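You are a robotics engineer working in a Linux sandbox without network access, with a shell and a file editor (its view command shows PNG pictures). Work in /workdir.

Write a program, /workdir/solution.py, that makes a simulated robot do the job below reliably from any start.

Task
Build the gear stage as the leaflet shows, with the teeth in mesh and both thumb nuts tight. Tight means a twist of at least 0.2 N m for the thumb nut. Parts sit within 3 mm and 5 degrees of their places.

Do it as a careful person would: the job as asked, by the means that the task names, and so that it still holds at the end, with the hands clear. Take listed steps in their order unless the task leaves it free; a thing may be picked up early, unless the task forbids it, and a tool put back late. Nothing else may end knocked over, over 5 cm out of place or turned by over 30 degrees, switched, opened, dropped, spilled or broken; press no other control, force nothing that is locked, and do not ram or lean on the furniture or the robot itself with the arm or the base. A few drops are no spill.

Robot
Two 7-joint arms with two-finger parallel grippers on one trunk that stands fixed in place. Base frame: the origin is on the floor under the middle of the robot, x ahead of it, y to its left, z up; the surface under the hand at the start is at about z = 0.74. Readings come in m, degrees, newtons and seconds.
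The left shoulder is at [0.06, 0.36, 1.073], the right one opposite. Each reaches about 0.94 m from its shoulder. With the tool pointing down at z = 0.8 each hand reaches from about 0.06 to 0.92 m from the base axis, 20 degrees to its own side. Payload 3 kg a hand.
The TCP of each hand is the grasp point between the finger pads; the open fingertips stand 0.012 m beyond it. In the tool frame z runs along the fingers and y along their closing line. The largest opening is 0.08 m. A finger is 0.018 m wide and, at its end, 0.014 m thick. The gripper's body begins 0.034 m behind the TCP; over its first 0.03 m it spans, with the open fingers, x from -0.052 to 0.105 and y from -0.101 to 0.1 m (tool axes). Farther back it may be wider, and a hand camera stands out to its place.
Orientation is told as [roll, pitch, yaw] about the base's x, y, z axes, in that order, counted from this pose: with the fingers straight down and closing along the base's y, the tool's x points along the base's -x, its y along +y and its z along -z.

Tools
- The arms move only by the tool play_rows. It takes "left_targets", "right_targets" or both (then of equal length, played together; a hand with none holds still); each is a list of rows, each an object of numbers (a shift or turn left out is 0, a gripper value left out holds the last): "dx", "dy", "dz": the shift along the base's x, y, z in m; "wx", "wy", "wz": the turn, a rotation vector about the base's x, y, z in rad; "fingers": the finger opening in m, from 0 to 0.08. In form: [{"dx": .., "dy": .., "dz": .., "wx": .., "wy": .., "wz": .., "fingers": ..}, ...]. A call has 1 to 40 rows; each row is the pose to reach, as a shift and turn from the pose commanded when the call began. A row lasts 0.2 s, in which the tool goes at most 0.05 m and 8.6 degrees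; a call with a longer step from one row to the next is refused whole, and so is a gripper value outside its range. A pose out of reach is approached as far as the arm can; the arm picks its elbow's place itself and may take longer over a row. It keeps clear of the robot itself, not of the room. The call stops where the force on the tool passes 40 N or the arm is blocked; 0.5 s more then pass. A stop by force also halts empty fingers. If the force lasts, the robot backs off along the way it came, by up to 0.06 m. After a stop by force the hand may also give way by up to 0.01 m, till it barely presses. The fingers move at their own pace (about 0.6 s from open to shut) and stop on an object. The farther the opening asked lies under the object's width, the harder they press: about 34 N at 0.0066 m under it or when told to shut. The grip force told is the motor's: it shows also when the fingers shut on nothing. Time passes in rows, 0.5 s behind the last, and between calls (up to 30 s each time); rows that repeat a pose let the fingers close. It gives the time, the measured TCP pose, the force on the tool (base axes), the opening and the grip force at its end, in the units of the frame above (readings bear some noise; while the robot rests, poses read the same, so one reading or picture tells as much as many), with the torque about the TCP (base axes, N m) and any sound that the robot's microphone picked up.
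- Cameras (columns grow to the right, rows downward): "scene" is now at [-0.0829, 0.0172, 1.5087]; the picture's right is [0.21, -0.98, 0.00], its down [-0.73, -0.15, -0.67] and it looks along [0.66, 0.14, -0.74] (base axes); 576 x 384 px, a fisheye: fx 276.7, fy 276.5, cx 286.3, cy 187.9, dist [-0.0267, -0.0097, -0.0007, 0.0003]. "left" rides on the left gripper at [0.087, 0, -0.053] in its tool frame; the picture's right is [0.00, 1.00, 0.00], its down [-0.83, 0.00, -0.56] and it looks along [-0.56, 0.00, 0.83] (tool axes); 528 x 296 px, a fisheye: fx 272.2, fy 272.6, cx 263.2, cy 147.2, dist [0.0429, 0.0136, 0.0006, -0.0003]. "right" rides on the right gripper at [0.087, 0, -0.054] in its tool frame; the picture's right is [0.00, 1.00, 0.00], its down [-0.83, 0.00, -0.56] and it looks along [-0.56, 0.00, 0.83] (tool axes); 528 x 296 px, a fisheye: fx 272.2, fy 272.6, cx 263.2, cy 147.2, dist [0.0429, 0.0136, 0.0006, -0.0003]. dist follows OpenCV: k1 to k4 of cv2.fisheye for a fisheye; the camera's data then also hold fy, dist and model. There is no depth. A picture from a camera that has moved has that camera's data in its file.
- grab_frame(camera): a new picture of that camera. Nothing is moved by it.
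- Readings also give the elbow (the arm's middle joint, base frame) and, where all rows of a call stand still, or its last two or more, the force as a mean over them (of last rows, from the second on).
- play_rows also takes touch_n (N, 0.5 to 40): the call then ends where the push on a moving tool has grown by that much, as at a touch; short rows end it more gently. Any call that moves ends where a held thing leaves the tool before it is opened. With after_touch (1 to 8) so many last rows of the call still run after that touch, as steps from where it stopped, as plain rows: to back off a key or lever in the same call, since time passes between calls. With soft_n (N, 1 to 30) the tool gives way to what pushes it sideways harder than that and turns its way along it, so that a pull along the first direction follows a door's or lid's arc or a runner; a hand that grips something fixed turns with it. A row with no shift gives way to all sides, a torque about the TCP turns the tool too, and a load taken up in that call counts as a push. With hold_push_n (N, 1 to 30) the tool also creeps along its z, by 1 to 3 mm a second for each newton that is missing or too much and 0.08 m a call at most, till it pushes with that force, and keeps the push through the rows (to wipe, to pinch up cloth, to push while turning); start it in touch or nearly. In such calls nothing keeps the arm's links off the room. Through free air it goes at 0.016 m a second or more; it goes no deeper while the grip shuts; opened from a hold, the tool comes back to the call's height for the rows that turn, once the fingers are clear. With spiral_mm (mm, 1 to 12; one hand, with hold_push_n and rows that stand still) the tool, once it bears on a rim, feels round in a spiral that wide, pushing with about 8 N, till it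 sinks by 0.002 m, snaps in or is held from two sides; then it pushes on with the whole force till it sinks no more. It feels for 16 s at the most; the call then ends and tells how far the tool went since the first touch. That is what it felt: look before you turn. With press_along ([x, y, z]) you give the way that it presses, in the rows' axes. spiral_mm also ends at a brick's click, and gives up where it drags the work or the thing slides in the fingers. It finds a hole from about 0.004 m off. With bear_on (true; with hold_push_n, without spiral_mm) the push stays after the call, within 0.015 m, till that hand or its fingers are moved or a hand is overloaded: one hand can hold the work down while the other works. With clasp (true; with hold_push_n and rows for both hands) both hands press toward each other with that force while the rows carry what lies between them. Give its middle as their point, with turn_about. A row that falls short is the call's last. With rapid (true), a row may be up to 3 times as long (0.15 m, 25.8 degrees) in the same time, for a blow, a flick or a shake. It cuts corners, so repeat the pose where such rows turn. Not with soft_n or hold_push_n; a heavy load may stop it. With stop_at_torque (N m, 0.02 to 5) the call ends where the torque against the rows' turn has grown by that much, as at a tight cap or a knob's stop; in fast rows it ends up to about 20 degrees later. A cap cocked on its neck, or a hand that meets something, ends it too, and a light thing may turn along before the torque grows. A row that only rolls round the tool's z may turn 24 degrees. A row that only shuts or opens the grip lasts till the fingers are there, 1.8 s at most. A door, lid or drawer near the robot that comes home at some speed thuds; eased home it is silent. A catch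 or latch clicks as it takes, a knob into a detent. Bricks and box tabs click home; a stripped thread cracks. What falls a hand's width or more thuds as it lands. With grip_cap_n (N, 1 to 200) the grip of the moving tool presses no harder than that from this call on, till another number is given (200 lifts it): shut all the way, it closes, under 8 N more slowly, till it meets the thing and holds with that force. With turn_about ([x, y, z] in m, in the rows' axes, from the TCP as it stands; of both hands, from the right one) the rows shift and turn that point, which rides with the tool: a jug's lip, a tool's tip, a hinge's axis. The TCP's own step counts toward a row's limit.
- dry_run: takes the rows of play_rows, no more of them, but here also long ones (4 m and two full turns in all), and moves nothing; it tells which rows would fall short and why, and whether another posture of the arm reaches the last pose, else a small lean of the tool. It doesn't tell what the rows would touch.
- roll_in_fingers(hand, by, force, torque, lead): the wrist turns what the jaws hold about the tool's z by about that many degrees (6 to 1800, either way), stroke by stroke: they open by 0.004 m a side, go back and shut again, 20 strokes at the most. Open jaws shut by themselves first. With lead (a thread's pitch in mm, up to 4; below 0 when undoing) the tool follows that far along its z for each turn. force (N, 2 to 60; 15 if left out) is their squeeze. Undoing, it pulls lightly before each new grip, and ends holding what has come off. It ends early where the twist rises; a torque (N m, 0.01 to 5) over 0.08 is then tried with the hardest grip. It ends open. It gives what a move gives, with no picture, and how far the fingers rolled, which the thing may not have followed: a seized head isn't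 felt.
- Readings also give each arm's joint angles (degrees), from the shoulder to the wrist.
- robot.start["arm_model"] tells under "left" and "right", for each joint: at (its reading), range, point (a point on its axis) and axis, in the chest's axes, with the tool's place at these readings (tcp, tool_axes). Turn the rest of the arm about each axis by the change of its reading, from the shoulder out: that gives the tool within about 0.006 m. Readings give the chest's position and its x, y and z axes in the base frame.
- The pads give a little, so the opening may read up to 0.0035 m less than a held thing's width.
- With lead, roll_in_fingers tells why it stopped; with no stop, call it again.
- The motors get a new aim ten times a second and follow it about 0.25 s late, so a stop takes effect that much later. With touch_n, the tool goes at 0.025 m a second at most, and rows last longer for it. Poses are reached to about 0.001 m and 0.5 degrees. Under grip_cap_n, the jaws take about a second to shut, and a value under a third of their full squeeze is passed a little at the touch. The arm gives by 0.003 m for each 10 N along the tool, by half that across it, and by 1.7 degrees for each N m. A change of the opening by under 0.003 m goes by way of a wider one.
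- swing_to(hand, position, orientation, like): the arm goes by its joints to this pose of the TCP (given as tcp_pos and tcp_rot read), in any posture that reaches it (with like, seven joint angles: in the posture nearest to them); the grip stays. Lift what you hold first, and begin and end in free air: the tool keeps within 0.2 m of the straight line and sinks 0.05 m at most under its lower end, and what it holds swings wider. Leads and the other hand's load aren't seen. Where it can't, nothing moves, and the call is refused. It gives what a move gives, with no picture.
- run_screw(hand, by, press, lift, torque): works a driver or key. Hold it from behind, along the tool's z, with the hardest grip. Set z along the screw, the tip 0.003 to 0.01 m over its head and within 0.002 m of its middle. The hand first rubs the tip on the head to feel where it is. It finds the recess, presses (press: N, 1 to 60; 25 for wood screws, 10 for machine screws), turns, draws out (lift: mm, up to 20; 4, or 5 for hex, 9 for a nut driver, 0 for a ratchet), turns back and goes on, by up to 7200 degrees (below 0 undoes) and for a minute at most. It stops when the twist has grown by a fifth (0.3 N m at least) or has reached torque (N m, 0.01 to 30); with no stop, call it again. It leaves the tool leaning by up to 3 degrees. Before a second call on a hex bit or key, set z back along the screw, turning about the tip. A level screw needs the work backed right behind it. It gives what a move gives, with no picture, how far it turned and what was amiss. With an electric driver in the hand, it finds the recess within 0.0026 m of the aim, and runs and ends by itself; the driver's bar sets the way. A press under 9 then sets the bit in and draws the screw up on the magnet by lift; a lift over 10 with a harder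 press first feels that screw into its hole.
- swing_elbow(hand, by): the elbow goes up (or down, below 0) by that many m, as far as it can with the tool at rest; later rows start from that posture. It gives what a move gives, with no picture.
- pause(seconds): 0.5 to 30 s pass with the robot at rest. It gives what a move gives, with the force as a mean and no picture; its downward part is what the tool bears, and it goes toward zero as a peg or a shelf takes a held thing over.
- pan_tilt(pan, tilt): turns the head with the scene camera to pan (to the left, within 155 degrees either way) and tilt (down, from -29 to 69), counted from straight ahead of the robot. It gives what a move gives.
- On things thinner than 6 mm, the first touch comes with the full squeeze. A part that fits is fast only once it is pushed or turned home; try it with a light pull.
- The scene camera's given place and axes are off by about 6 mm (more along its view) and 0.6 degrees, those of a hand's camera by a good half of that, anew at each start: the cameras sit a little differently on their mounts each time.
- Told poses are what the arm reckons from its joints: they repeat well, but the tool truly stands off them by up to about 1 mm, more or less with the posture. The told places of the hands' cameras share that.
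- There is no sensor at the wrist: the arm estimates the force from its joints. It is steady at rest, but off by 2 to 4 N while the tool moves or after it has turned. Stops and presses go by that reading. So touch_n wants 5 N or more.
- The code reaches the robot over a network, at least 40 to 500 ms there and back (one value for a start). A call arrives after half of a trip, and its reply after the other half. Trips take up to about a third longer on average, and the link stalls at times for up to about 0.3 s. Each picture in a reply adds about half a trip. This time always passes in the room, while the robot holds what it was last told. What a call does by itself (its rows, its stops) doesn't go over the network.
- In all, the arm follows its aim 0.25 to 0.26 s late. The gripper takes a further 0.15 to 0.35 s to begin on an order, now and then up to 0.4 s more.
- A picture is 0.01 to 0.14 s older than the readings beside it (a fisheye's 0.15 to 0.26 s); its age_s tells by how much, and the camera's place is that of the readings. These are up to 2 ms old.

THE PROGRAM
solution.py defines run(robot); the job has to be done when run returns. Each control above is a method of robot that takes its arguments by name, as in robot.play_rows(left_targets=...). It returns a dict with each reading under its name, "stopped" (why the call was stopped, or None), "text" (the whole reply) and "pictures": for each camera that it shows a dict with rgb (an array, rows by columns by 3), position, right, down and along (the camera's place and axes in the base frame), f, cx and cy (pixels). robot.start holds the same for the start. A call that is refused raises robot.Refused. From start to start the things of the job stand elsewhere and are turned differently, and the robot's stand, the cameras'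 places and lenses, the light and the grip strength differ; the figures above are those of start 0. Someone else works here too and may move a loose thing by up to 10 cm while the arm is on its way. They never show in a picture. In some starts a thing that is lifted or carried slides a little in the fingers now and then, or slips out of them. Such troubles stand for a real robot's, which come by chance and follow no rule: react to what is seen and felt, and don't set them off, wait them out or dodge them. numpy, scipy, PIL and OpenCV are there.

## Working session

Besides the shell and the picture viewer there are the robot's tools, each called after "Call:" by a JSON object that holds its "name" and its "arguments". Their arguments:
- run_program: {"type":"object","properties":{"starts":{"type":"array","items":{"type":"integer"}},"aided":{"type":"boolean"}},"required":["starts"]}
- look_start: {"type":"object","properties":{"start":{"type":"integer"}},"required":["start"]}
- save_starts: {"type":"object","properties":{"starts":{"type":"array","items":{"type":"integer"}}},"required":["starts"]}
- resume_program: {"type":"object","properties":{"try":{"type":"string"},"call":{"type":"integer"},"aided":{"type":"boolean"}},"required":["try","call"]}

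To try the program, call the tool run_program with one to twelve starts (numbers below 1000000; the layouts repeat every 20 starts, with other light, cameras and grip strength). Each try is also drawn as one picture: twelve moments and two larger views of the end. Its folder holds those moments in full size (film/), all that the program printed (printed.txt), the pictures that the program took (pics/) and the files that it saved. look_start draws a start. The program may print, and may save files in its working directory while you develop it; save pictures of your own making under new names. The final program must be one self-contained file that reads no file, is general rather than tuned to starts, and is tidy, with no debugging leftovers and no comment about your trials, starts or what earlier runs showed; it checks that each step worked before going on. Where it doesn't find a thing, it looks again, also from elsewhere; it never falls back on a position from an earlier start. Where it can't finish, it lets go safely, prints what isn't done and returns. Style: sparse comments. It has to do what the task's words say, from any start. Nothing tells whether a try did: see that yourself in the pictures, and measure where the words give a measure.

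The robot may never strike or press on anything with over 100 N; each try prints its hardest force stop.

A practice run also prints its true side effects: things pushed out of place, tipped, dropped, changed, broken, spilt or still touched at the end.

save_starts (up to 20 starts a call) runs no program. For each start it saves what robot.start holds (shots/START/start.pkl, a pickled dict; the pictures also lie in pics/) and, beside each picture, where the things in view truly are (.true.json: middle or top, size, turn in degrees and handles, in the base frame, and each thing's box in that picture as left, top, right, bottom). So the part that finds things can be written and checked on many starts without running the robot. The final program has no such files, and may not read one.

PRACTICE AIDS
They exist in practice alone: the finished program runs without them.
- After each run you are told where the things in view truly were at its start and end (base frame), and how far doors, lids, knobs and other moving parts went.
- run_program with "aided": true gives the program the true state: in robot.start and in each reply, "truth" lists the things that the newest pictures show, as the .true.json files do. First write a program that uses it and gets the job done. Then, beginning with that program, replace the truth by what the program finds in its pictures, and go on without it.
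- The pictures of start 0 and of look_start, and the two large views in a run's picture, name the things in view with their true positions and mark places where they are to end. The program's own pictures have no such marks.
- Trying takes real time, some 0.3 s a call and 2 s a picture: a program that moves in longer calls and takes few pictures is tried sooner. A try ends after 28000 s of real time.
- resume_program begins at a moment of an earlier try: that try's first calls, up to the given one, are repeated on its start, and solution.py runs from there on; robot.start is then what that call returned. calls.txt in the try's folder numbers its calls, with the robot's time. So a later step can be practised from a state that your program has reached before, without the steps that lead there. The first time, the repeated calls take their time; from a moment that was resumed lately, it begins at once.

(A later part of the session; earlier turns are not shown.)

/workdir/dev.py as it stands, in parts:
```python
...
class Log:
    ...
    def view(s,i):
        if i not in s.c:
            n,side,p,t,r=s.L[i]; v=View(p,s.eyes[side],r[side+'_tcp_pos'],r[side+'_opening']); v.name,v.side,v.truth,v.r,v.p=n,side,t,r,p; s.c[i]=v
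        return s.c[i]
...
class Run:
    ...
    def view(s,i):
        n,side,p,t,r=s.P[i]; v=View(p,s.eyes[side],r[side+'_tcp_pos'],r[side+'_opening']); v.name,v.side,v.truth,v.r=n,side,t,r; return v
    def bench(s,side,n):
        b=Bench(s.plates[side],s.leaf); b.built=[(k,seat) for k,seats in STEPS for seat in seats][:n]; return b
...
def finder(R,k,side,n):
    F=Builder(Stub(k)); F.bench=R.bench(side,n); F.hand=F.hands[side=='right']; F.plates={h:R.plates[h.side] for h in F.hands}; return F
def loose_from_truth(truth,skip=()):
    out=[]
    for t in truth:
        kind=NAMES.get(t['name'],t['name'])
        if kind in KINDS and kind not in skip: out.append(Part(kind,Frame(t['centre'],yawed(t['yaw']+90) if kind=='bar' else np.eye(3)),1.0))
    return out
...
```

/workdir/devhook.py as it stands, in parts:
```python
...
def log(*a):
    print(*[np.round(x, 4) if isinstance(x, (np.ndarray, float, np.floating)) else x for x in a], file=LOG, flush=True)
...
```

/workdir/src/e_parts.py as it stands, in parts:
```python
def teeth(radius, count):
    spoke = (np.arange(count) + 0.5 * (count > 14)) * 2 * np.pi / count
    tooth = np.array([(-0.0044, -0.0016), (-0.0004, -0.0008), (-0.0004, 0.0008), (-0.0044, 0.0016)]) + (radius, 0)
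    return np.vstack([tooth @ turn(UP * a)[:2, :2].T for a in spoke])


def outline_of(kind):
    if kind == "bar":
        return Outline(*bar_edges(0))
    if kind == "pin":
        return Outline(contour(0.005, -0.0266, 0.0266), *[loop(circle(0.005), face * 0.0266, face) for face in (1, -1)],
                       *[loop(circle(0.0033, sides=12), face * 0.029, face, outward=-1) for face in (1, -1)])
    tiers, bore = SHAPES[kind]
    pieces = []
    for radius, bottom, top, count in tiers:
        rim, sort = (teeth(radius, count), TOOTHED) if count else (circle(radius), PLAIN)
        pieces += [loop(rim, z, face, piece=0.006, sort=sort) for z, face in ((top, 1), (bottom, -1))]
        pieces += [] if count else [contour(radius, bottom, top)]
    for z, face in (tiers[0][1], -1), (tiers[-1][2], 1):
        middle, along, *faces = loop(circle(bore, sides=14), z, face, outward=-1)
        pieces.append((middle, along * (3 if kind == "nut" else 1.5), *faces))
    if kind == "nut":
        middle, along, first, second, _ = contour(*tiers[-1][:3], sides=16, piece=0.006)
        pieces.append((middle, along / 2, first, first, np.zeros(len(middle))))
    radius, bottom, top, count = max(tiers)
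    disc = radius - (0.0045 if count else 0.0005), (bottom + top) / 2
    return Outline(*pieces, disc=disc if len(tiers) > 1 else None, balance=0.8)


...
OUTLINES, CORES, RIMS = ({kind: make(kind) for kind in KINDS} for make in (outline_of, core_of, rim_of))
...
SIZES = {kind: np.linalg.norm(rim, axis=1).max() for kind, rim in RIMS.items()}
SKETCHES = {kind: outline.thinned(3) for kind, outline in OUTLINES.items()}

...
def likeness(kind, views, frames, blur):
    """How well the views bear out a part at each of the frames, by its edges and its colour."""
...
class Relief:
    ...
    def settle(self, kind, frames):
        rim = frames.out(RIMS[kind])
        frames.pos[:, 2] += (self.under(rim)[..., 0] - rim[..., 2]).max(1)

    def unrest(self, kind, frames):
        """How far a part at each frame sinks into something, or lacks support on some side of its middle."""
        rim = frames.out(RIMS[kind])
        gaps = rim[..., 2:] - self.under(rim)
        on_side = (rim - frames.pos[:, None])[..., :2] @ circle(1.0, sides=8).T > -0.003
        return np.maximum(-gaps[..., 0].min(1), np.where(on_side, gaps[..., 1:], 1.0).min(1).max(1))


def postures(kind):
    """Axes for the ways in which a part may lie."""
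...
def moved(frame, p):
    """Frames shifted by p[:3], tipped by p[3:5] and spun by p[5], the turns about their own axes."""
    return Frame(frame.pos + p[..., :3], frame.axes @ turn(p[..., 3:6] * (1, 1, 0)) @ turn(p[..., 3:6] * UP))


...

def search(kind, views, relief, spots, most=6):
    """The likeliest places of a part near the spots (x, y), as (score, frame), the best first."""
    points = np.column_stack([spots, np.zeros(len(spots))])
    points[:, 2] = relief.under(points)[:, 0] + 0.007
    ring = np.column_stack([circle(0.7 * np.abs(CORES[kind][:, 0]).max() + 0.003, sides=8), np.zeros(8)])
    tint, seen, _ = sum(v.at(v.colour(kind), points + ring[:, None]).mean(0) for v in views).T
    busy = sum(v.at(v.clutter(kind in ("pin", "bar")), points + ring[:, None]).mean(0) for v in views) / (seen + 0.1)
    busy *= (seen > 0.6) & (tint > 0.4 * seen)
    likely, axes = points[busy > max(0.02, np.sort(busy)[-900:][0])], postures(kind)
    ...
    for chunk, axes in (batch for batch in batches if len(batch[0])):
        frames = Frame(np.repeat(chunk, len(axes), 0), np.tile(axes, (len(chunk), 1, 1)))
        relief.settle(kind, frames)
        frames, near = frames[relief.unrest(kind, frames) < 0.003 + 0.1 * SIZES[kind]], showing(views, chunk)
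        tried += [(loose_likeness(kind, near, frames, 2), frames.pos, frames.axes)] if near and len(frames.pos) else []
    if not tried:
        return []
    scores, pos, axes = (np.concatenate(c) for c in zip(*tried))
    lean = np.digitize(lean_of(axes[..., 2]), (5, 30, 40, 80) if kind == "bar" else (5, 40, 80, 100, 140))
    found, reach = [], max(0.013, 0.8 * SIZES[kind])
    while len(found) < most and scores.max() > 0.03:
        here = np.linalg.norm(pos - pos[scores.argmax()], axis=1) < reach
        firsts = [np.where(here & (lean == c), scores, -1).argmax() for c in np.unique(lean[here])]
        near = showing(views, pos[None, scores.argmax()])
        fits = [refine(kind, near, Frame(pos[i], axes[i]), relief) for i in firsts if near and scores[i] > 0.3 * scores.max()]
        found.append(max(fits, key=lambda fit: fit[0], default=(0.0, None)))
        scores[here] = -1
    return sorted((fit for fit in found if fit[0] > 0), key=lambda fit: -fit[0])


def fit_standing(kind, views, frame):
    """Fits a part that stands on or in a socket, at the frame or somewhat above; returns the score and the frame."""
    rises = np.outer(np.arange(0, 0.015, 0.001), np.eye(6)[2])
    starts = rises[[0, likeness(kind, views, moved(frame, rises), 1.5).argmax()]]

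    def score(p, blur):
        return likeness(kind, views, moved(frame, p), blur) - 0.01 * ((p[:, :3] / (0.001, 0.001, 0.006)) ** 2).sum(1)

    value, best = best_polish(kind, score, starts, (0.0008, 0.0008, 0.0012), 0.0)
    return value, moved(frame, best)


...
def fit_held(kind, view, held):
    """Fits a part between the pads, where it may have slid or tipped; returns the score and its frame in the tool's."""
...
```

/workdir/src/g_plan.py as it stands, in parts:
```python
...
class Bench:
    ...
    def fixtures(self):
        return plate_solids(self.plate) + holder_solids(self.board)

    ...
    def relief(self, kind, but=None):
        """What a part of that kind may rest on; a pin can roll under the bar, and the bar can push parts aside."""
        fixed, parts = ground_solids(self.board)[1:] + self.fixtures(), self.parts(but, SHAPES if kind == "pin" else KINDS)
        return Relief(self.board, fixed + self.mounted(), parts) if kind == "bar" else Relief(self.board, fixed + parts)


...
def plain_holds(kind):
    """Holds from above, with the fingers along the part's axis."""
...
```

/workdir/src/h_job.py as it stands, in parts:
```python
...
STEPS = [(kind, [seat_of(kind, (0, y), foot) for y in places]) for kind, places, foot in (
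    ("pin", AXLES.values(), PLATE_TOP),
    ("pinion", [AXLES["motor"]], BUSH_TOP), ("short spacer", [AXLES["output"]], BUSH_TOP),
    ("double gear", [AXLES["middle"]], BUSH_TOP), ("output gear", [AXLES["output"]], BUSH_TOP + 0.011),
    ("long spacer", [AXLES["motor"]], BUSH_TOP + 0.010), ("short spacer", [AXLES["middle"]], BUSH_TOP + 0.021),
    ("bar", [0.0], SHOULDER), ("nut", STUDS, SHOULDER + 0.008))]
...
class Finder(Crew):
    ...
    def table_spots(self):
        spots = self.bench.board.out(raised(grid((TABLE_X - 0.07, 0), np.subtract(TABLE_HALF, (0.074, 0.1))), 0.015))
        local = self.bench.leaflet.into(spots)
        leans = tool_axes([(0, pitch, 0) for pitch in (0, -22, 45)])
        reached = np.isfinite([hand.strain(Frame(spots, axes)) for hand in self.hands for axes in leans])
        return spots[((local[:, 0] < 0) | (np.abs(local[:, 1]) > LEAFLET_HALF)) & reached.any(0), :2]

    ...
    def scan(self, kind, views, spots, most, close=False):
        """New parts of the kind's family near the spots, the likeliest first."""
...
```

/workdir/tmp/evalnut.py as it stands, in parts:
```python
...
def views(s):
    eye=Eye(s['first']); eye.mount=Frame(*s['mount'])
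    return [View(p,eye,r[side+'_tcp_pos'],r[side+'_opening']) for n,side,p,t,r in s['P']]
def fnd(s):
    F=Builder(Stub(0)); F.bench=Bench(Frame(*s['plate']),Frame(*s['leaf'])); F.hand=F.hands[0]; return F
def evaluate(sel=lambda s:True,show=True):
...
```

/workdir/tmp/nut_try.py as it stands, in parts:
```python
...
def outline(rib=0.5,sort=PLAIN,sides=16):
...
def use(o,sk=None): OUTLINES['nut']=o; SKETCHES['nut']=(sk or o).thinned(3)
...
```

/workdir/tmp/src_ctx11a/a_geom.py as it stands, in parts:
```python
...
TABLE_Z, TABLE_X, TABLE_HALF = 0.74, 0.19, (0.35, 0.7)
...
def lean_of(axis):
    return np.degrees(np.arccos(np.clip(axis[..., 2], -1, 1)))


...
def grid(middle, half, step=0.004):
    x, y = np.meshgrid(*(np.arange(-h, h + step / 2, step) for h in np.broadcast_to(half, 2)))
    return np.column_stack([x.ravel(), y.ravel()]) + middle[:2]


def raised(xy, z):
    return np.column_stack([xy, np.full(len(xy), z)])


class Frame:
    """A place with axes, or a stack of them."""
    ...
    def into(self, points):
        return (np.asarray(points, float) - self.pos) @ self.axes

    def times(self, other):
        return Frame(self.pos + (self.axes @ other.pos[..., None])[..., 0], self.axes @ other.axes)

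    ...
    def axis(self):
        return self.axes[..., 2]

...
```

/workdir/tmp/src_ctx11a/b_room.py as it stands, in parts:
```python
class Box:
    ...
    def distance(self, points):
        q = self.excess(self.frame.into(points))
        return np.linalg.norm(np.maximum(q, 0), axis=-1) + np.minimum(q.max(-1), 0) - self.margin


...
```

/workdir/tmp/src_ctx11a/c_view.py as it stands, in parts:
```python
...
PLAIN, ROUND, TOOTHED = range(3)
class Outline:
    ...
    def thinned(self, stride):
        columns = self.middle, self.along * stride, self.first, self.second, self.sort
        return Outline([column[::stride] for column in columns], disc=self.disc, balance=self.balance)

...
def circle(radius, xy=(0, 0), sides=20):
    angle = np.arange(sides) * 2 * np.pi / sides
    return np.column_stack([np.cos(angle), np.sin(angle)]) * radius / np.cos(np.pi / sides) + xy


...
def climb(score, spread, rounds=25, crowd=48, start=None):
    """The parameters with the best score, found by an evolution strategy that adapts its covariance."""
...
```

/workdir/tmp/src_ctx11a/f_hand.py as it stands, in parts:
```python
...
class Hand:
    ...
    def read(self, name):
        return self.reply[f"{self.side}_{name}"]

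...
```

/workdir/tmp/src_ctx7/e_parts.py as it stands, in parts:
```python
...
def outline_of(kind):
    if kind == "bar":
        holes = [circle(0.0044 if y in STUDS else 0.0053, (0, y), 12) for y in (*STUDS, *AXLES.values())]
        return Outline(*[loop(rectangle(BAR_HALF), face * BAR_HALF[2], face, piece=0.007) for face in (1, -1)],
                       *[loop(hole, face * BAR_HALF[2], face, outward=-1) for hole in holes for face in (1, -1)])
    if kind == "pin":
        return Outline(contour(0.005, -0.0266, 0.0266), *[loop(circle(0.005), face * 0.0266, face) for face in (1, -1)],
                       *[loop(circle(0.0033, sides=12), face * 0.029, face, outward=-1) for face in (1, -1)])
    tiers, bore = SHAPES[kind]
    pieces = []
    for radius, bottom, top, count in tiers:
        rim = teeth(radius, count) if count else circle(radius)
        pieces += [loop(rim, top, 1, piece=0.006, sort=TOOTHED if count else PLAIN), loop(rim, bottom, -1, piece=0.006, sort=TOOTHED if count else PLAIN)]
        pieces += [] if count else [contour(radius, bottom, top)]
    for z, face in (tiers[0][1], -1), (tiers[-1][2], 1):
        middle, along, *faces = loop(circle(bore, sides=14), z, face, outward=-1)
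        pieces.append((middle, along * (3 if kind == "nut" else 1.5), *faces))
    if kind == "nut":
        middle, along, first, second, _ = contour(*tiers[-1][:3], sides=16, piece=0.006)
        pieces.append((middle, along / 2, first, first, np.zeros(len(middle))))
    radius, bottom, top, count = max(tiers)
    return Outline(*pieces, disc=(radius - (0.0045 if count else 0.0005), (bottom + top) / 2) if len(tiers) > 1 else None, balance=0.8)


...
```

```bash
cd /workdir; export PYTHONPATH=$PYTHONPATH:.:tmp; cat > tmp/nut_or.py <<'E'
from nut_try import *
from evalnut import S,views,fnd
res={}
o=outline(sort=TOOTHED); base=outline()
for k,s in enumerate(S):
    if s['tilt']!=90: continue
    V=views(s); F=fnd(s); c=np.array(s['centre']); relief=F.bench.relief('nut')
    yaws=np.arange(0,360,5.)
    axes=Rotation.from_euler('yz',np.column_stack([90+0*yaws,yaws]),degrees=True).as_matrix()
    pts=raised(grid(c,0.001,0.001),c[2])
    fr=Frame(np.repeat(pts,len(axes),0),np.tile(axes,(len(pts),1,1)))
    use(base); sc=likeness('nut',V,fr,0); f=fr[sc.argmax()]
    p,val=climb(lambda p:likeness('nut',V,moved(f,p),0),np.array([.0005]*3+[.04,.04,0]),16); f=moved(f,p)
    res[k]=(f.pos,f.axes,val)
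    # rank of truth among the coarse candidates
    spots=grid(c+(0.0011,-0.0007,0),0.018,0.003); A=postures('nut'); P=raised(spots,c[2])
    frames=Frame(np.repeat(P,len(A),0),np.tile(A,(len(P),1,1))); relief.settle('nut',frames); frames=frames[relief.unrest('nut',frames)<0.003+0.1*SIZES['nut']]
    near=(np.linalg.norm(frames.pos-f.pos,axis=1)<0.003)&(frames.axis@f.axis>np.cos(np.radians(15)))
    out=[]
    for oo,blur in ((base,2),(o,2),(o,1.5),(base,1),(base,0)):
        use(oo); SKETCHES['nut']=oo; sc=likeness('nut',V,frames,blur); b=sc[near].max(); out.append('%d(%.2f/%.2f)'%((sc>b).sum(),b,sc.max()))
    print(k,s['name'],'oracle %.2f'%val,np.round((f.pos-c)*1e3,1),'az %.0f'%np.degrees(np.arctan2(*f.axis[1::-1])),len(frames.pos),*out)
pickle.dump(res,open('tmp/nut_or.pkl','wb'))
E
python3 tmp/nut_or.py
```

```text
1 016_start55 oracle 0.32 [ 0.3 -0.4 -1.3] az -71 20298 0(0.15/0.15) 0(0.18/0.18) 0(0.19/0.19) 0(0.18/0.18) 0(0.20/0.20)
7 024_start61 oracle 0.30 [-0.5 -0.3 -1. ] az 15 22139 8(0.04/0.06) 0(0.11/0.11) 0(0.10/0.10) 8(0.04/0.07) 39(0.03/0.09)
8 024_start61 oracle 0.33 [ 0.4  0.6 -1.6] az 14 22139 78(0.06/0.10) 7(0.11/0.14) 10(0.10/0.13) 127(0.06/0.13) 266(0.05/0.14)
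9 024_start61 oracle 0.31 [ 1.   0.1 -0.8] az 12 22139 94(0.02/0.08) 3(0.11/0.13) 1(0.12/0.14) 4(0.08/0.09) 0(0.11/0.11)
10 024_start61 oracle 0.34 [-0.4 -0.7 -1.3] az 15 22139 0(0.13/0.13) 0(0.16/0.16) 0(0.16/0.16) 1(0.14/0.14) 2(0.12/0.15)
11 024_start61 oracle 0.32 [ 0.2  0.  -0.5] az 13 22139 0(0.11/0.11) 0(0.13/0.13) 0(0.15/0.15) 0(0.15/0.15) 0(0.19/0.19)
12 024_start61 oracle 0.32 [ 0.3 -1.2 -0.4] az 16 22139 3(0.11/0.13) 0(0.15/0.15) 0(0.16/0.16) 1(0.15/0.17) 1(0.17/0.19)
13 024_start61 oracle 0.32 [ 0.5  0.4 -0.2] az 14 22139 1(0.11/0.12) 0(0.16/0.16) 0(0.16/0.16) 0(0.16/0.16) 0(0.17/0.17)
19 026_start84 oracle 0.34 [-0.3  0.5 -1.3] az -149 22139 2(0.07/0.09) 0(0.14/0.14) 0(0.15/0.15) 0(0.14/0.14) 0(0.17/0.17)
21 026_start84 oracle 0.33 [-1.3 -1.  -1.3] az 1 22139 8(0.05/0.08) 2(0.12/0.14) 1(0.12/0.13) 2(0.09/0.10) 1(0.10/0.14)
22 026_start84 oracle 0.35 [-1.3 -0.4  0.4] az 0 22139 2(0.09/0.12) 2(0.13/0.15) 1(0.15/0.15) 0(0.15/0.15) 0(0.19/0.19)
24 026_start84 oracle 0.38 [-1.4  0.4 -1. ] az 138 22139 1(0.10/0.11) 0(0.16/0.16) 0(0.16/0.16) 1(0.13/0.13) 2(0.14/0.15)
27 026_start99 oracle 0.29 [ 0.2  0.5 -1.7] az 16 22139 129(0.01/0.07) 26(0.07/0.13) 15(0.07/0.12) 13(0.05/0.08) 4(0.08/0.12)
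28 026_start99 oracle 0.34 [ 0.6  0.4 -1.6] az 15 22139 143(0.04/0.09) 54(0.07/0.14) 72(0.07/0.14) 122(0.05/0.11) 120(0.05/0.14)
29 026_start99 oracle 0.31 [ 0.9  0.5 -1.9] az 17 22139 0(0.12/0.12) 0(0.14/0.14) 0(0.15/0.15) 0(0.15/0.15) 0(0.19/0.19)
31 037_start130 oracle 0.27 [-0.1 -0.7 -0.1] az 0 20421 101(0.06/0.11) 0(0.12/0.12) 0(0.12/0.12) 11(0.09/0.13) 7(0.11/0.13)
32 037_start130 oracle 0.34 [-0.3 -0.1 -1.3] az 1 20421 103(0.07/0.12) 0(0.16/0.16) 0(0.16/0.16) 1(0.12/0.14) 4(0.13/0.14)
33 037_start130 oracle 0.29 [ 0.4 -0.9 -1.3] az 15 22139 123(0.02/0.10) 3(0.10/0.13) 1(0.12/0.14) 1(0.09/0.13) 0(0.16/0.16)
34 037_start130 oracle 0.30 [ 1.2  0.2 -0.6] az 12 22139 16(0.06/0.10) 1(0.12/0.13) 0(0.13/0.13) 0(0.12/0.12) 0(0.16/0.16)
36 037_start130 oracle 0.36 [ 0.1 -0.2 -0.3] az 134 22139 0(0.15/0.15) 0(0.18/0.18) 0(0.20/0.20) 0(0.22/0.22) 0(0.25/0.25)
39 038_start134 oracle 0.35 [-0.1  0.5 -1.2] az 178 20322 0(0.11/0.11) 0(0.13/0.13) 0(0.13/0.13) 0(0.12/0.12) 2(0.12/0.13)
40 038_start136 oracle 0.19 [ 0.1 -0.5  0.6] az -134 22139 2409(0.01/0.11) 191(0.07/0.14) 384(0.05/0.15) 2329(0.02/0.12) 2456(0.01/0.11)
41 038_start136 oracle 0.28 [ 0.1 -0.2 -0.1] az -134 22139 4(0.08/0.09) 1(0.12/0.13) 1(0.12/0.12) 4(0.09/0.11) 16(0.09/0.13)
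42 038_start139 oracle 0.28 [-0.3 -0.6 -1.1] az -86 20470 2(0.10/0.11) 0(0.14/0.14) 0(0.14/0.14) 1(0.13/0.14) 0(0.15/0.15)
43 038_start139 oracle 0.25 [ 1.2 -1.3  0. ] az -89 20470 1(0.11/0.11) 0(0.14/0.14) 0(0.14/0.14) 0(0.14/0.14) 0(0.17/0.17)
49 043_start128 oracle 0.36 [-0.7  0.1 -0.6] az 15 22139 11(0.06/0.07) 2(0.14/0.14) 1(0.14/0.15) 0(0.09/0.09) 0(0.14/0.14)
50 043_start128 oracle 0.31 [-0.9  0.3 -1.5] az 16 22139 197(0.00/0.07) 2(0.11/0.14) 2(0.11/0.15) 8(0.04/0.09) 4(0.08/0.12)
51 043_start128 oracle 0.15 [ 1.1 -0.8  0.9] az 19 22139 1112(-0.03/0.08) 741(0.02/0.09) 211(0.04/0.10) 21(0.06/0.10) 0(0.14/0.14)
```

```bash
cd /workdir; cp -r src tmp/src_ctx12a; export PYTHONPATH=$PYTHONPATH:.:tmp; cat > tmp/nut_try2.py <<'E'
from nut_try import *
import inspect
srcs=open('src/e_parts.py').read()
s=srcs[srcs.index('def search('):srcs.index('def fit_standing')]
def variant(sectors):
    t=s.replace("    found, reach = [], max","    lean = np.where((lean == 3) & (kind == 'nut'), 6 + (np.arctan2(axes[:, 1, 2], axes[:, 0, 2]) + np.pi) * %d // (2*np.pi+1e-6), lean)\n    found, reach = [], max"%sectors)
    exec(t,G)
lying=lambda s:s['tilt']==90
o=outline(sort=TOOTHED)
for sectors in (2,4,6):
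    variant(sectors)
    use(o); print(sectors,'thin',end=' '); evalnut.evaluate(lying,False)
    SKETCHES['nut']=o; print(sectors,'full',end=' '); evalnut.evaluate(lying,sectors==6)
E
python3 tmp/nut_try2.py
```

```text
2 thin right&accepted 21 right rejected 1 wrong accepted 1 wrong rejected 5
2 full right&accepted 24 right rejected 2 wrong accepted 0 wrong rejected 2
4 thin right&accepted 24 right rejected 1 wrong accepted 1 wrong rejected 2
4 full right&accepted 25 right rejected 2 wrong accepted 0 wrong rejected 1
6 thin right&accepted 25 right rejected 0 wrong accepted 1 wrong rejected 2
6 full 1 016_start55 (69, 70) tilt 90 score 0.32 fs 0.31 lean 90 az -70 [ 0.2 -0.5 -0.1]   2.0s
7 024_start61 (90, 91) tilt 90 score 0.34 fs 0.24 lean 90 az 14 [-1.3 -0.8 -0.1]   0.9s
8 024_start61 (95, 96) tilt 90 score 0.33 fs 0.36 lean 90 az 14 [ 0.2  0.4 -0.1]   1.2s
9 024_start61 (100, 101) tilt 90 score 0.34 fs 0.31 lean 90 az 14 [ 0.  -0.7 -0.1]   1.0s
10 024_start61 (105, 106) tilt 90 score 0.35 fs 0.36 lean 90 az 15 [-0.3 -0.8 -0.1]   1.1s
11 024_start61 (110, 111) tilt 90 score 0.33 fs 0.25 lean 90 az 13 [ 0.2  0.  -0.1]   0.9s
12 024_start61 (115, 116) tilt 90 score 0.32 fs 0.24 lean 90 az 16 [ 0.3 -1.2 -0.1]   1.0s
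13 024_start61 (120, 121) tilt 90 score 0.32 fs 0.25 lean 90 az 14 [ 0.5  0.4 -0.1]   0.9s
19 026_start84 (77, 78) tilt 90 score 0.35 fs 0.32 lean 90 az -149 [-0.4  0.5 -0.1]   1.2s
21 026_start84 (94, 95) tilt 90 score 0.33 fs 0.23 lean 90 az 1 [-1.3 -1.  -0.1]   1.4s
22 026_start84 (95, 96) tilt 90 score 0.35 fs 0.39 lean 90 az 0 [-1.3 -0.4 -0.1]   1.5s
24 026_start84 (99, 100) tilt 90 score 0.38 fs 0.26 lean 90 az 138 [-1.4  0.4 -0.1]   1.3s
27 026_start99 (76, 77) tilt 90 score 0.28 fs 0.17 lean 90 az 16 [ 0.2  0.5 -0.1]   1.2s
28 026_start99 (77, 78) tilt 90 score 0.33 fs 0.32 lean 90 az 15 [ 0.5  0.3 -0.1]   1.4s
29 026_start99 (78, 79) tilt 90 score 0.30 fs 0.29 lean 90 az 17 [ 0.7  0.4 -0.1]   1.6s
31 037_start130 (71, 72) tilt 90 score 0.27 fs 0.28 lean 90 az 0 [-0.1 -0.6 -0.1]   2.1s
32 037_start130 (72, 73) tilt 90 score 0.34 fs 0.38 lean 90 az 1 [-0.3 -0.2 -0.1]   1.9s
33 037_start130 (74, 75) tilt 90 score 0.29 fs 0.31 lean 90 az 15 [ 0.4 -0.9 -0.1]   1.3s
34 037_start130 (75, 76) tilt 90 score 0.32 fs 0.31 lean 90 az 13 [ 1.3 -0.2 -0.1]   1.5s
36 037_start130 (79, 80) tilt 90 score 0.36 fs 0.32 lean 90 az 134 [ 0.2 -0.1 -0.1]   1.4s
39 038_start134 (77, 78) tilt 90 score 0.35 fs 0.31 lean 90 az 178 [-0.1  0.5 -0.1]   1.7s
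40 038_start136 (74, 75) tilt 90 score 0.19 fs 0.30 lean 90 az -134 [ 0.  -0.4 -0.1]  rejected 2.1s
41 038_start136 (75, 76) tilt 90 score 0.28 fs 0.27 lean 90 az -134 [ 0.1 -0.2 -0.1]   2.1s
42 038_start139 (72, 73) tilt 90 score 0.28 fs 0.24 lean 90 az -86 [-0.4 -0.6 -0.1]   2.0s
43 038_start139 (73, 74) tilt 90 score 0.30 fs 0.35 lean 90 az -84 [-0.4 -0.4 -0.1]   2.1s
49 043_start128 (153, 154) tilt 90 score 0.37 fs 0.24 lean 90 az 15 [-0.8  0.1 -0.1]   1.5s
50 043_start128 (154, 155) tilt 90 score 0.29 fs 0.19 lean 90 az 14 [ 0.   0.4 -0.1]   1.2s
51 043_start128 (155, 156) tilt 90 score 0.16 fs 0.10 lean 67 az -166 [0.7 1.5 1.1] WRONG rejected 1.2s
right&accepted 26 right rejected 1 wrong accepted 0 wrong rejected 1
```

```bash
cd /workdir; cat evalsurvey.py both.sh; cat evalclose.py; cat evalseated.py | head -40; cat evalheld.py | head -30
```

```text
from dev import *
ks=[int(a) for a in sys.argv[1:]]
res=[]
for k in ks:
    G=Log(k); kit=G.kits['left']; vs=G.views('mid')
    solids=scenery(G,kit); spots=grid(kit.out([0.07,0,0]),(0.27,0.5))
    l=G.leaf.into(np.column_stack([spots,0*spots[:,0]])); spots=spots[(l[:,0]<-0.005)|(np.abs(l[:,1])>0.215)]
    T={}
    for v in vs:
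        for t in v.truth: T[t['name'],tuple(t['centre'])]=t
    line=[]
    for kind in ('output gear','double gear','pinion','long spacer','short spacer','nut'):
        t0=time.time(); rel=Relief(kit,solids); vm=[v.without(solids[1:len(fixture_solids(kit))]+solids[len(fixture_solids(kit))+1:]+prints(kit)+leaflet_solids(G.leaf)[:1]) for v in vs]; f=search(kind,vm,rel,spots,4); dt=time.time()-t0
        fam=[t for t in T.values() if NAMES.get(t['name'],t['name']).split()[-1]==kind.split()[-1] and ('gear' not in kind or t['name']==kind)]
        false=[(s,fr) for s,fr in f if not any(np.linalg.norm(fr.pos-t['centre'])<0.02 for t in fam)]
        for t in fam:
            if NAMES.get(t['name'],t['name'])!=kind: continue
            hit=[(s,fr) for s,fr in f if np.linalg.norm(fr.pos-t['centre'])<0.012]
            s=hit[0][0] if hit else 0; fs=false[0][0] if false else 0
            res.append((kind,s,fs,dt,np.linalg.norm(hit[0][1].pos-t['centre'])*1e3 if hit else 99))
            if s<fs+0.05 or s<0.2: print(k,kind,kit.into(t['centre']),t['tilt'],'views',len(showing(vs,np.array([t['centre']]))),'s %.2f false %.2f'%(s,fs),kit.into(false[0][1].pos)*1e3 if false else '')
            if hit: solids=solids+solids_of(kind,hit[0][1])
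for kind in SHAPES:
    a=np.array([r[1:] for r in res if r[0]==kind])
    if len(a): print('%-13s'%kind,len(a),'score',np.percentile(a[:,0],[0,10,50]),'false',np.percentile(a[:,1],[50,90,100]),'t',a[:,2].mean().round(1),'err',np.percentile(a[:,3],[50,90]))
#!/bin/bash
export OMP_NUM_THREADS=1 OPENBLAS_NUM_THREADS=1
(time python3 "$@" 20 21 22 23 24 25 26 27 28 29) > /tmp/o1 2>&1 &
python3 "$@" 30 31 32 33 34 35 36 37 38 39 > /tmp/o2 2>&1; wait; cat /tmp/o1 /tmp/o2 | grep -v '^$\|^user\|^sys'
from dev import *
ks=[int(a) for a in sys.argv[2:]] or sorted(DIRS); pres=sys.argv[1]
res=[]
for k in ks:
    G=Log(k)
    for n,side,p,tr,r in G.L:
        if not n.startswith('A '): continue
        name=' '.join(n.split()[1:-2]); kind=NAMES.get(name,name); xy=np.array(n.split()[-2:],float)
        vs=G.views(tuple(a+n[1:] for a in pres),side); kit=G.kits[side]
        T=[[t for t in v.truth if t['name']==name and np.linalg.norm(t['centre'][:2]-xy)<0.002] for v in vs]
        if not all(T): continue
        t=T[0][0]; rel=Relief(kit,scenery(G,kit)); t0=time.time()
        f=search(kind,vs,rel,grid(xy+[0.003,-0.002],0.02,0.003),2); dt=time.time()-t0
        if not f: print(k,n,'NONE'); continue
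        s,fr=f[0]; err=(fr.pos-t['centre']-(kit.pos-G.kit.pos))*1e3; tl=tilt_of(kind,fr); tt=t['tilt'] if 'gear' in kind or kind=='nut' else min(t['tilt'],180-t['tilt'])
        other=''
        if 'spacer' in kind:
            o=search('short spacer' if 'long' in kind else 'long spacer',vs,rel,grid(xy,0.02,0.003),1); other=o[0][0] if o else 0
        res.append((kind,s,*err,tl-tt,f[1][0] if len(f)>1 else 0,dt,other or 0))
        if np.abs(err*[1,1,.7]).max()>1.5 or abs(tl-tt)>5 or s<0.3 or (other and other>s-0.05): print(k,n,side[0],len(vs),'score %.2f'%s,err,'tilt %.0f/%d'%(tl,tt),other)
for kind in SHAPES:
    a=np.array([r[1:] for r in res if r[0]==kind])
    if len(a): print('%-13s'%kind,len(a),'score',np.percentile(a[:,0],[0,10,50]),'err mean',a[:,1:5].mean(0),'sd',a[:,1:5].std(0),'2nd',a[:,5].max().round(2),'t',a[:,6].mean().round(1),'rival',a[:,7].max().round(2))
from dev import *
import re
for d in sorted(glob.glob('runs/01[56]_*/log.pkl')+glob.glob('runs/021_*/log.pkl')):
    name=d.split('/')[1]; R=Run(name); L=open('runs/%s/log.txt'%name).read().split('\n'); out=[]
    for i,l in enumerate(L):
        m=re.match(r'FIT_STANDING (pinion|double gear|output gear) 1 (\S+)',l)
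        if m and ' pic ' in L[i-1]:
            v=R.view(int(re.search(r'pic (\d+)',L[i-1]).group(1))); kind=m.group(1)
            f=R.kits[v.side].times([s for k,s in STEPS if k==kind][0][0]); s,g=fit_standing(kind,[v],f)
            out.append('%s %.2f->%.2f %s'%(kind[:3],float(m.group(2)),s,np.round((g.pos-f.pos)*1e3,1)))
    print(name,*out)
from dev import *
res=[]
for k in map(int,sys.argv[1:]):
    G=Log(k)
    for v in G.views('held'):
        kind,h=heldframe(v)
        if v.r[v.side+'_opening']<0.004: continue
        T=[t for t in v.truth if NAMES.get(t['name'],t['name'])==kind]; t=min(T,key=lambda t:np.linalg.norm(t['centre']-v.tool.out(h.pos)))
        t0=time.time(); s,f=fit_held(kind,v,h); dt=time.time()-t0
        tr=(v.tool.into(t['centre'])-h.pos)*1e3; got=(f.pos-h.pos)*1e3; phi=np.degrees(np.arctan2(f.axis[0],-f.axis[2]))
        res.append((kind,s,got[0],got[2],phi,dt,np.abs(tr).max()<1.6 and t['tilt']<1))
        if abs(got[2]-tr[2])>2 or abs(tr[2])>3 or abs(got[0])>1 or abs(phi)>1.5 or s<0.17: print(k,kind,'s %.2f'%s,'true',tr,t['tilt'],'got',got,'%.1f'%phi)
for kind in SHAPES:
    a=np.array([r[1:-1] for r in res if r[0]==kind and r[-1]])
    if len(a): print('%-13s'%kind,len(a),'score',np.percentile(a[:,0],[0,10,50]),'mean',a[:,1:4].mean(0),'sd',a[:,1:4].std(0),'t',a[:,4].mean().round(1))
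```

```bash
cd /workdir; export PYTHONPATH=$PYTHONPATH:.:tmp; python3 - <<'E'
import re
p='src/e_parts.py'; s=open(p).read()
s=s.replace('''        rim, sort = (teeth(radius, count), TOOTHED) if count else (circle(radius), PLAIN)
''','''        rim = teeth(radius, count) if count else circle(radius)
        sort = TOOTHED if count or (kind == "nut" and top > 0) else PLAIN
''')
s=s.replace('''SKETCHES = {kind: outline.thinned(3) for kind, outline in OUTLINES.items()}''','''SKETCHES = {kind: outline.thinned(1 if kind == "nut" else 3) for kind, outline in OUTLINES.items()}''')
s=s.replace('''    lean = np.digitize(lean_of(axes[..., 2]), (5, 30, 40, 80) if kind == "bar" else (5, 40, 80, 100, 140))
    found, reach''','''    way = np.digitize(lean_of(axes[..., 2]), (5, 30, 40, 80) if kind == "bar" else (5, 40, 80, 100, 140))
    if kind == "nut":
        # A nut on its side looks much the same at several headings.
        way = np.where(way == 3, 10 + np.arctan2(axes[:, 1, 2], axes[:, 0, 2]) // (np.pi / 3), way)
    found, reach''')
s=s.replace("np.where(here & (lean == c), scores, -1).argmax() for c in np.unique(lean[here])]","np.where(here & (way == c), scores, -1).argmax() for c in np.unique(way[here])]")
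open(p,'w').write(s)
E
diff -r src tmp/src_ctx12a; cat > tmp/evalnutfar.py <<'E'
import sys,glob,pickle,time,re,os
import dev
which=sys.argv[1]
if which=='old': exec(open('/workdir/tmp/src_ctx12a/e_parts.py').read(),dev.__dict__)
from dev import *
seen=set(); res=[]
for d in sorted(glob.glob('runs/02[146]_*/log.pkl')+glob.glob('runs/016_start55/log.pkl')+glob.glob('runs/04[13]_*/log.pkl')):
    name=d.split('/')[1]; k=int(name.split('start')[1])
    if k%20 in seen and k%20!=15: continue
    try: R=Run(name)
    except Exception as e: continue
    idx=[i for i in range(2,20) if R.P[i][4][R.P[i][1]+'_tcp_pos'][2]>0.9][:8]
    if not R.P[idx[0]][3]: continue
    seen.add(k%20)
    V=[R.view(i) for i in idx]; T={}
    for v in V:
        for t in v.truth: T[t['name'],tuple(t['centre'])]=t
    F=finder(R,k,'left',0); F.bench.loose=loose_from_truth(T.values(),skip=('nut',))
    spots=F.table_spots(); spots=spots[F.bench.fixtures()[0].distance(raised(spots,TABLE_Z+0.01))>0.005]
    t0=time.process_time(); P=F.scan('nut',V,spots,4); dt=time.process_time()-t0
    nuts=[t for t in T.values() if t['name']=='thumb nut']
    tr=[max([p.score for p in P if np.linalg.norm(p.frame.pos-t['centre'])<0.012],default=0) for t in nuts]
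    fs=max([p.score for p in P if all(np.linalg.norm(p.frame.pos-t['centre'])>0.012 for t in nuts)],default=0)
    print(name,[(t['tilt'],round(float(s),2)) for t,s in zip(nuts,tr)],'false %.2f'%fs,'%.0fs'%dt,flush=True)
E
export OMP_NUM_THREADS=1 OPENBLAS_NUM_THREADS=1; (python3 tmp/evalnutfar.py old > /tmp/o1 2>&1 &  python3 tmp/evalnutfar.py new > /tmp/o2 2>&1; wait); paste /tmp/o1 /tmp/o2
```

```text
diff -r src/e_parts.py tmp/src_ctx12a/e_parts.py
18,19c18
<         rim = teeth(radius, count) if count else circle(radius)
<         sort = TOOTHED if count or (kind == "nut" and top > 0) else PLAIN
---
>         rim, sort = (teeth(radius, count), TOOTHED) if count else (circle(radius), PLAIN)
57c56
< SKETCHES = {kind: outline.thinned(1 if kind == "nut" else 3) for kind, outline in OUTLINES.items()}
---
> SKETCHES = {kind: outline.thinned(3) for kind, outline in OUTLINES.items()}
209,212c208
<     way = np.digitize(lean_of(axes[..., 2]), (5, 30, 40, 80) if kind == "bar" else (5, 40, 80, 100, 140))
<     if kind == "nut":
<         # A nut on its side looks much the same at several headings.
<         way = np.where(way == 3, 10 + np.arctan2(axes[:, 1, 2], axes[:, 0, 2]) // (np.pi / 3), way)
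---
>     lean = np.digitize(lean_of(axes[..., 2]), (5, 30, 40, 80) if kind == "bar" else (5, 40, 80, 100, 140))
216c212
<         firsts = [np.where(here & (way == c), scores, -1).argmax() for c in np.unique(way[here])]
---
>         firsts = [np.where(here & (lean == c), scores, -1).argmax() for c in np.unique(lean[here])]
016_start55 [(0, 0.54), (90, 0.35)] false 0.22 5s	016_start55 [(0, 0.54), (90, 0.35)] false 0.00 11s
021_start61 [(0, 0.48), (0, 0.54)] false 0.00 6s	021_start61 [(0, 0.49), (0, 0.54)] false 0.00 13s
021_start62 [(0, 0.26), (51, 0.38)] false 0.12 5s	021_start62 [(0, 0.26), (51, 0.38)] false 0.00 13s
021_start64 [(0, 0.42), (0, 0.3)] false 0.12 5s	021_start64 [(0, 0.42), (0, 0.29)] false 0.12 12s
021_start68 [(13, 0.29), (0, 0.48)] false 0.14 5s	021_start68 [(13, 0.3), (0, 0.47)] false 0.11 12s
021_start69 [(0, 0.56), (0, 0.47)] false 0.11 5s	021_start69 [(0, 0.56), (0, 0.47)] false 0.07 10s
021_start74 [(0, 0.45), (0, 0.5)] false 0.09 5s	021_start74 [(0, 0.45), (0, 0.5)] false 0.11 12s
021_start76 [(0, 0.49), (51, 0.35)] false 0.16 5s	021_start76 [(0, 0.49), (51, 0.35)] false 0.16 10s
024_start63 [(0, 0.49), (13, 0.29)] false 0.10 5s	024_start63 [(0, 0.49), (13, 0.29)] false 0.00 12s
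024_start67 [(53, 0.27), (0, 0.52)] false 0.09 5s	024_start67 [(53, 0.28), (0, 0.52)] false 0.00 11s
024_start70 [(0, 0.29), (0, 0.4)] false 0.08 5s	024_start70 [(0, 0.29), (0, 0.4)] false 0.10 11s
024_start72 [(13, 0.54), (0, 0.43)] false 0.20 5s	024_start72 [(13, 0.54), (0, 0.43)] false 0.12 11s
026_start85 [(0, 0.39), (0, 0.4)] false 0.10 5s	026_start85 [(0, 0.44), (0, 0.4)] false 0.11 11s
026_start86 [(0, 0.28), (12, 0.5)] false 0.12 5s	026_start86 [(0, 0.27), (12, 0.5)] false 0.00 12s
026_start99 [(0, 0.42), (0, 0.49)] false 0.00 5s	026_start99 [(0, 0.42), (0, 0.49)] false 0.00 12s
043_start133 [(0, 0.4), (0, 0.45)] false 0.13 5s	043_start133 [(0, 0.39), (0, 0.45)] false 0.13 10s
043_start135 [(0, 0.54), (90, 0.37)] false 0.00 5s	043_start135 [(0, 0.54), (90, 0.37)] false 0.25 10s
```

```bash
cd /workdir; export PYTHONPATH=$PYTHONPATH:.:tmp OMP_NUM_THREADS=1 OPENBLAS_NUM_THREADS=1; cat > tmp/evalnutseat.py <<'E'
import sys,glob,pickle,time,re,os
import dev
which=sys.argv[1]
if which=='old': exec(open('/workdir/tmp/src_ctx12a/e_parts.py').read(),dev.__dict__)
from dev import *
held=[];seat=[];empty=[]
for d in sorted(glob.glob('runs/029_*/log.pkl')+glob.glob('runs/033_*/log.pkl')+glob.glob('runs/036_*/log.pkl')):
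    name=d.split('/')[1]; R=Run(name); done=[]
    for i,(n,side,p,t,r) in enumerate(R.P):
        op=r[side+'_opening']; loc=R.plates[side].into(np.array(r[side+'_tcp_pos']))
        if i>len(R.P)-30 and 0.023<op<0.026 and abs(loc[0])<0.01 and abs(abs(loc[1])-0.088)<0.01 and loc[2]>0.115:
            v=R.view(i); h=plain_holds('nut')[0].frame; s,f=fit_held('nut',v,h); held.append((s,*((f.pos-h.pos)*1e3)))
    # last views: both nuts seated
    side=R.P[-1][1]
    for i in range(len(R.P)-3,len(R.P)):
        v=R.view(i)
        for st in dict(STEPS)['nut']:
            f0=R.plates[v.side].times(st); s,f=fit_standing('nut',[v],f0); seat.append((s,*((f.pos-f0.pos)*1e3)))
    for i in (6,7,8):
        v=R.view(i)
        for st in dict(STEPS)['nut']:
            f0=R.plates[v.side].times(st); s,f=fit_standing('nut',[v],f0); empty.append((s,))
for nm,a in (('held',held),('seat',seat),('empty',empty)):
    a=np.array(a); print(which,nm,len(a),'score',np.percentile(a[:,0],[0,10,50,90,100]),'mean',a[:,1:].mean(0),'sd',a[:,1:].std(0))
E
(python3 tmp/evalnutseat.py old > /tmp/o1 2>&1 &  python3 tmp/evalnutseat.py new > /tmp/o2 2>&1; wait); cat /tmp/o1 /tmp/o2; python3 tmp/evalnut.py | grep -E "WRONG|rejected"
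```

```text
old held 35 score [0.27 0.29 0.34 0.41 0.44] mean [0.04 0.   0.36] sd [0.07 0.   0.53]
old seat 108 score [-0.3   0.12  0.31  0.45  0.52] mean [-0.6  -0.01  0.19] sd [0.92 0.79 1.79]
old empty 108 score [-0.3  -0.3  -0.12  0.04  0.12] mean [] sd []
new held 35 score [0.27 0.29 0.34 0.41 0.44] mean [0.05 0.   0.36] sd [0.07 0.   0.53]
new seat 108 score [-0.3   0.12  0.31  0.45  0.52] mean [-0.6  -0.02  0.08] sd [0.92 0.79 1.22]
new empty 108 score [-0.3  -0.3  -0.12  0.04  0.12] mean [] sd []
27 026_start99 (76, 77) tilt 90 score 0.23 fs 0.31 lean 90 az -164 [ 5.   1.7 -0.1] WRONG rejected 0.9s
40 038_start136 (74, 75) tilt 90 score 0.19 fs 0.30 lean 90 az -134 [ 0.  -0.4 -0.1]  rejected 1.4s
51 043_start128 (155, 156) tilt 90 score 0.16 fs 0.10 lean 67 az -166 [0.7 1.5 1.1] WRONG rejected 0.9s
right&accepted 50 right rejected 1 wrong accepted 0 wrong rejected 2
```

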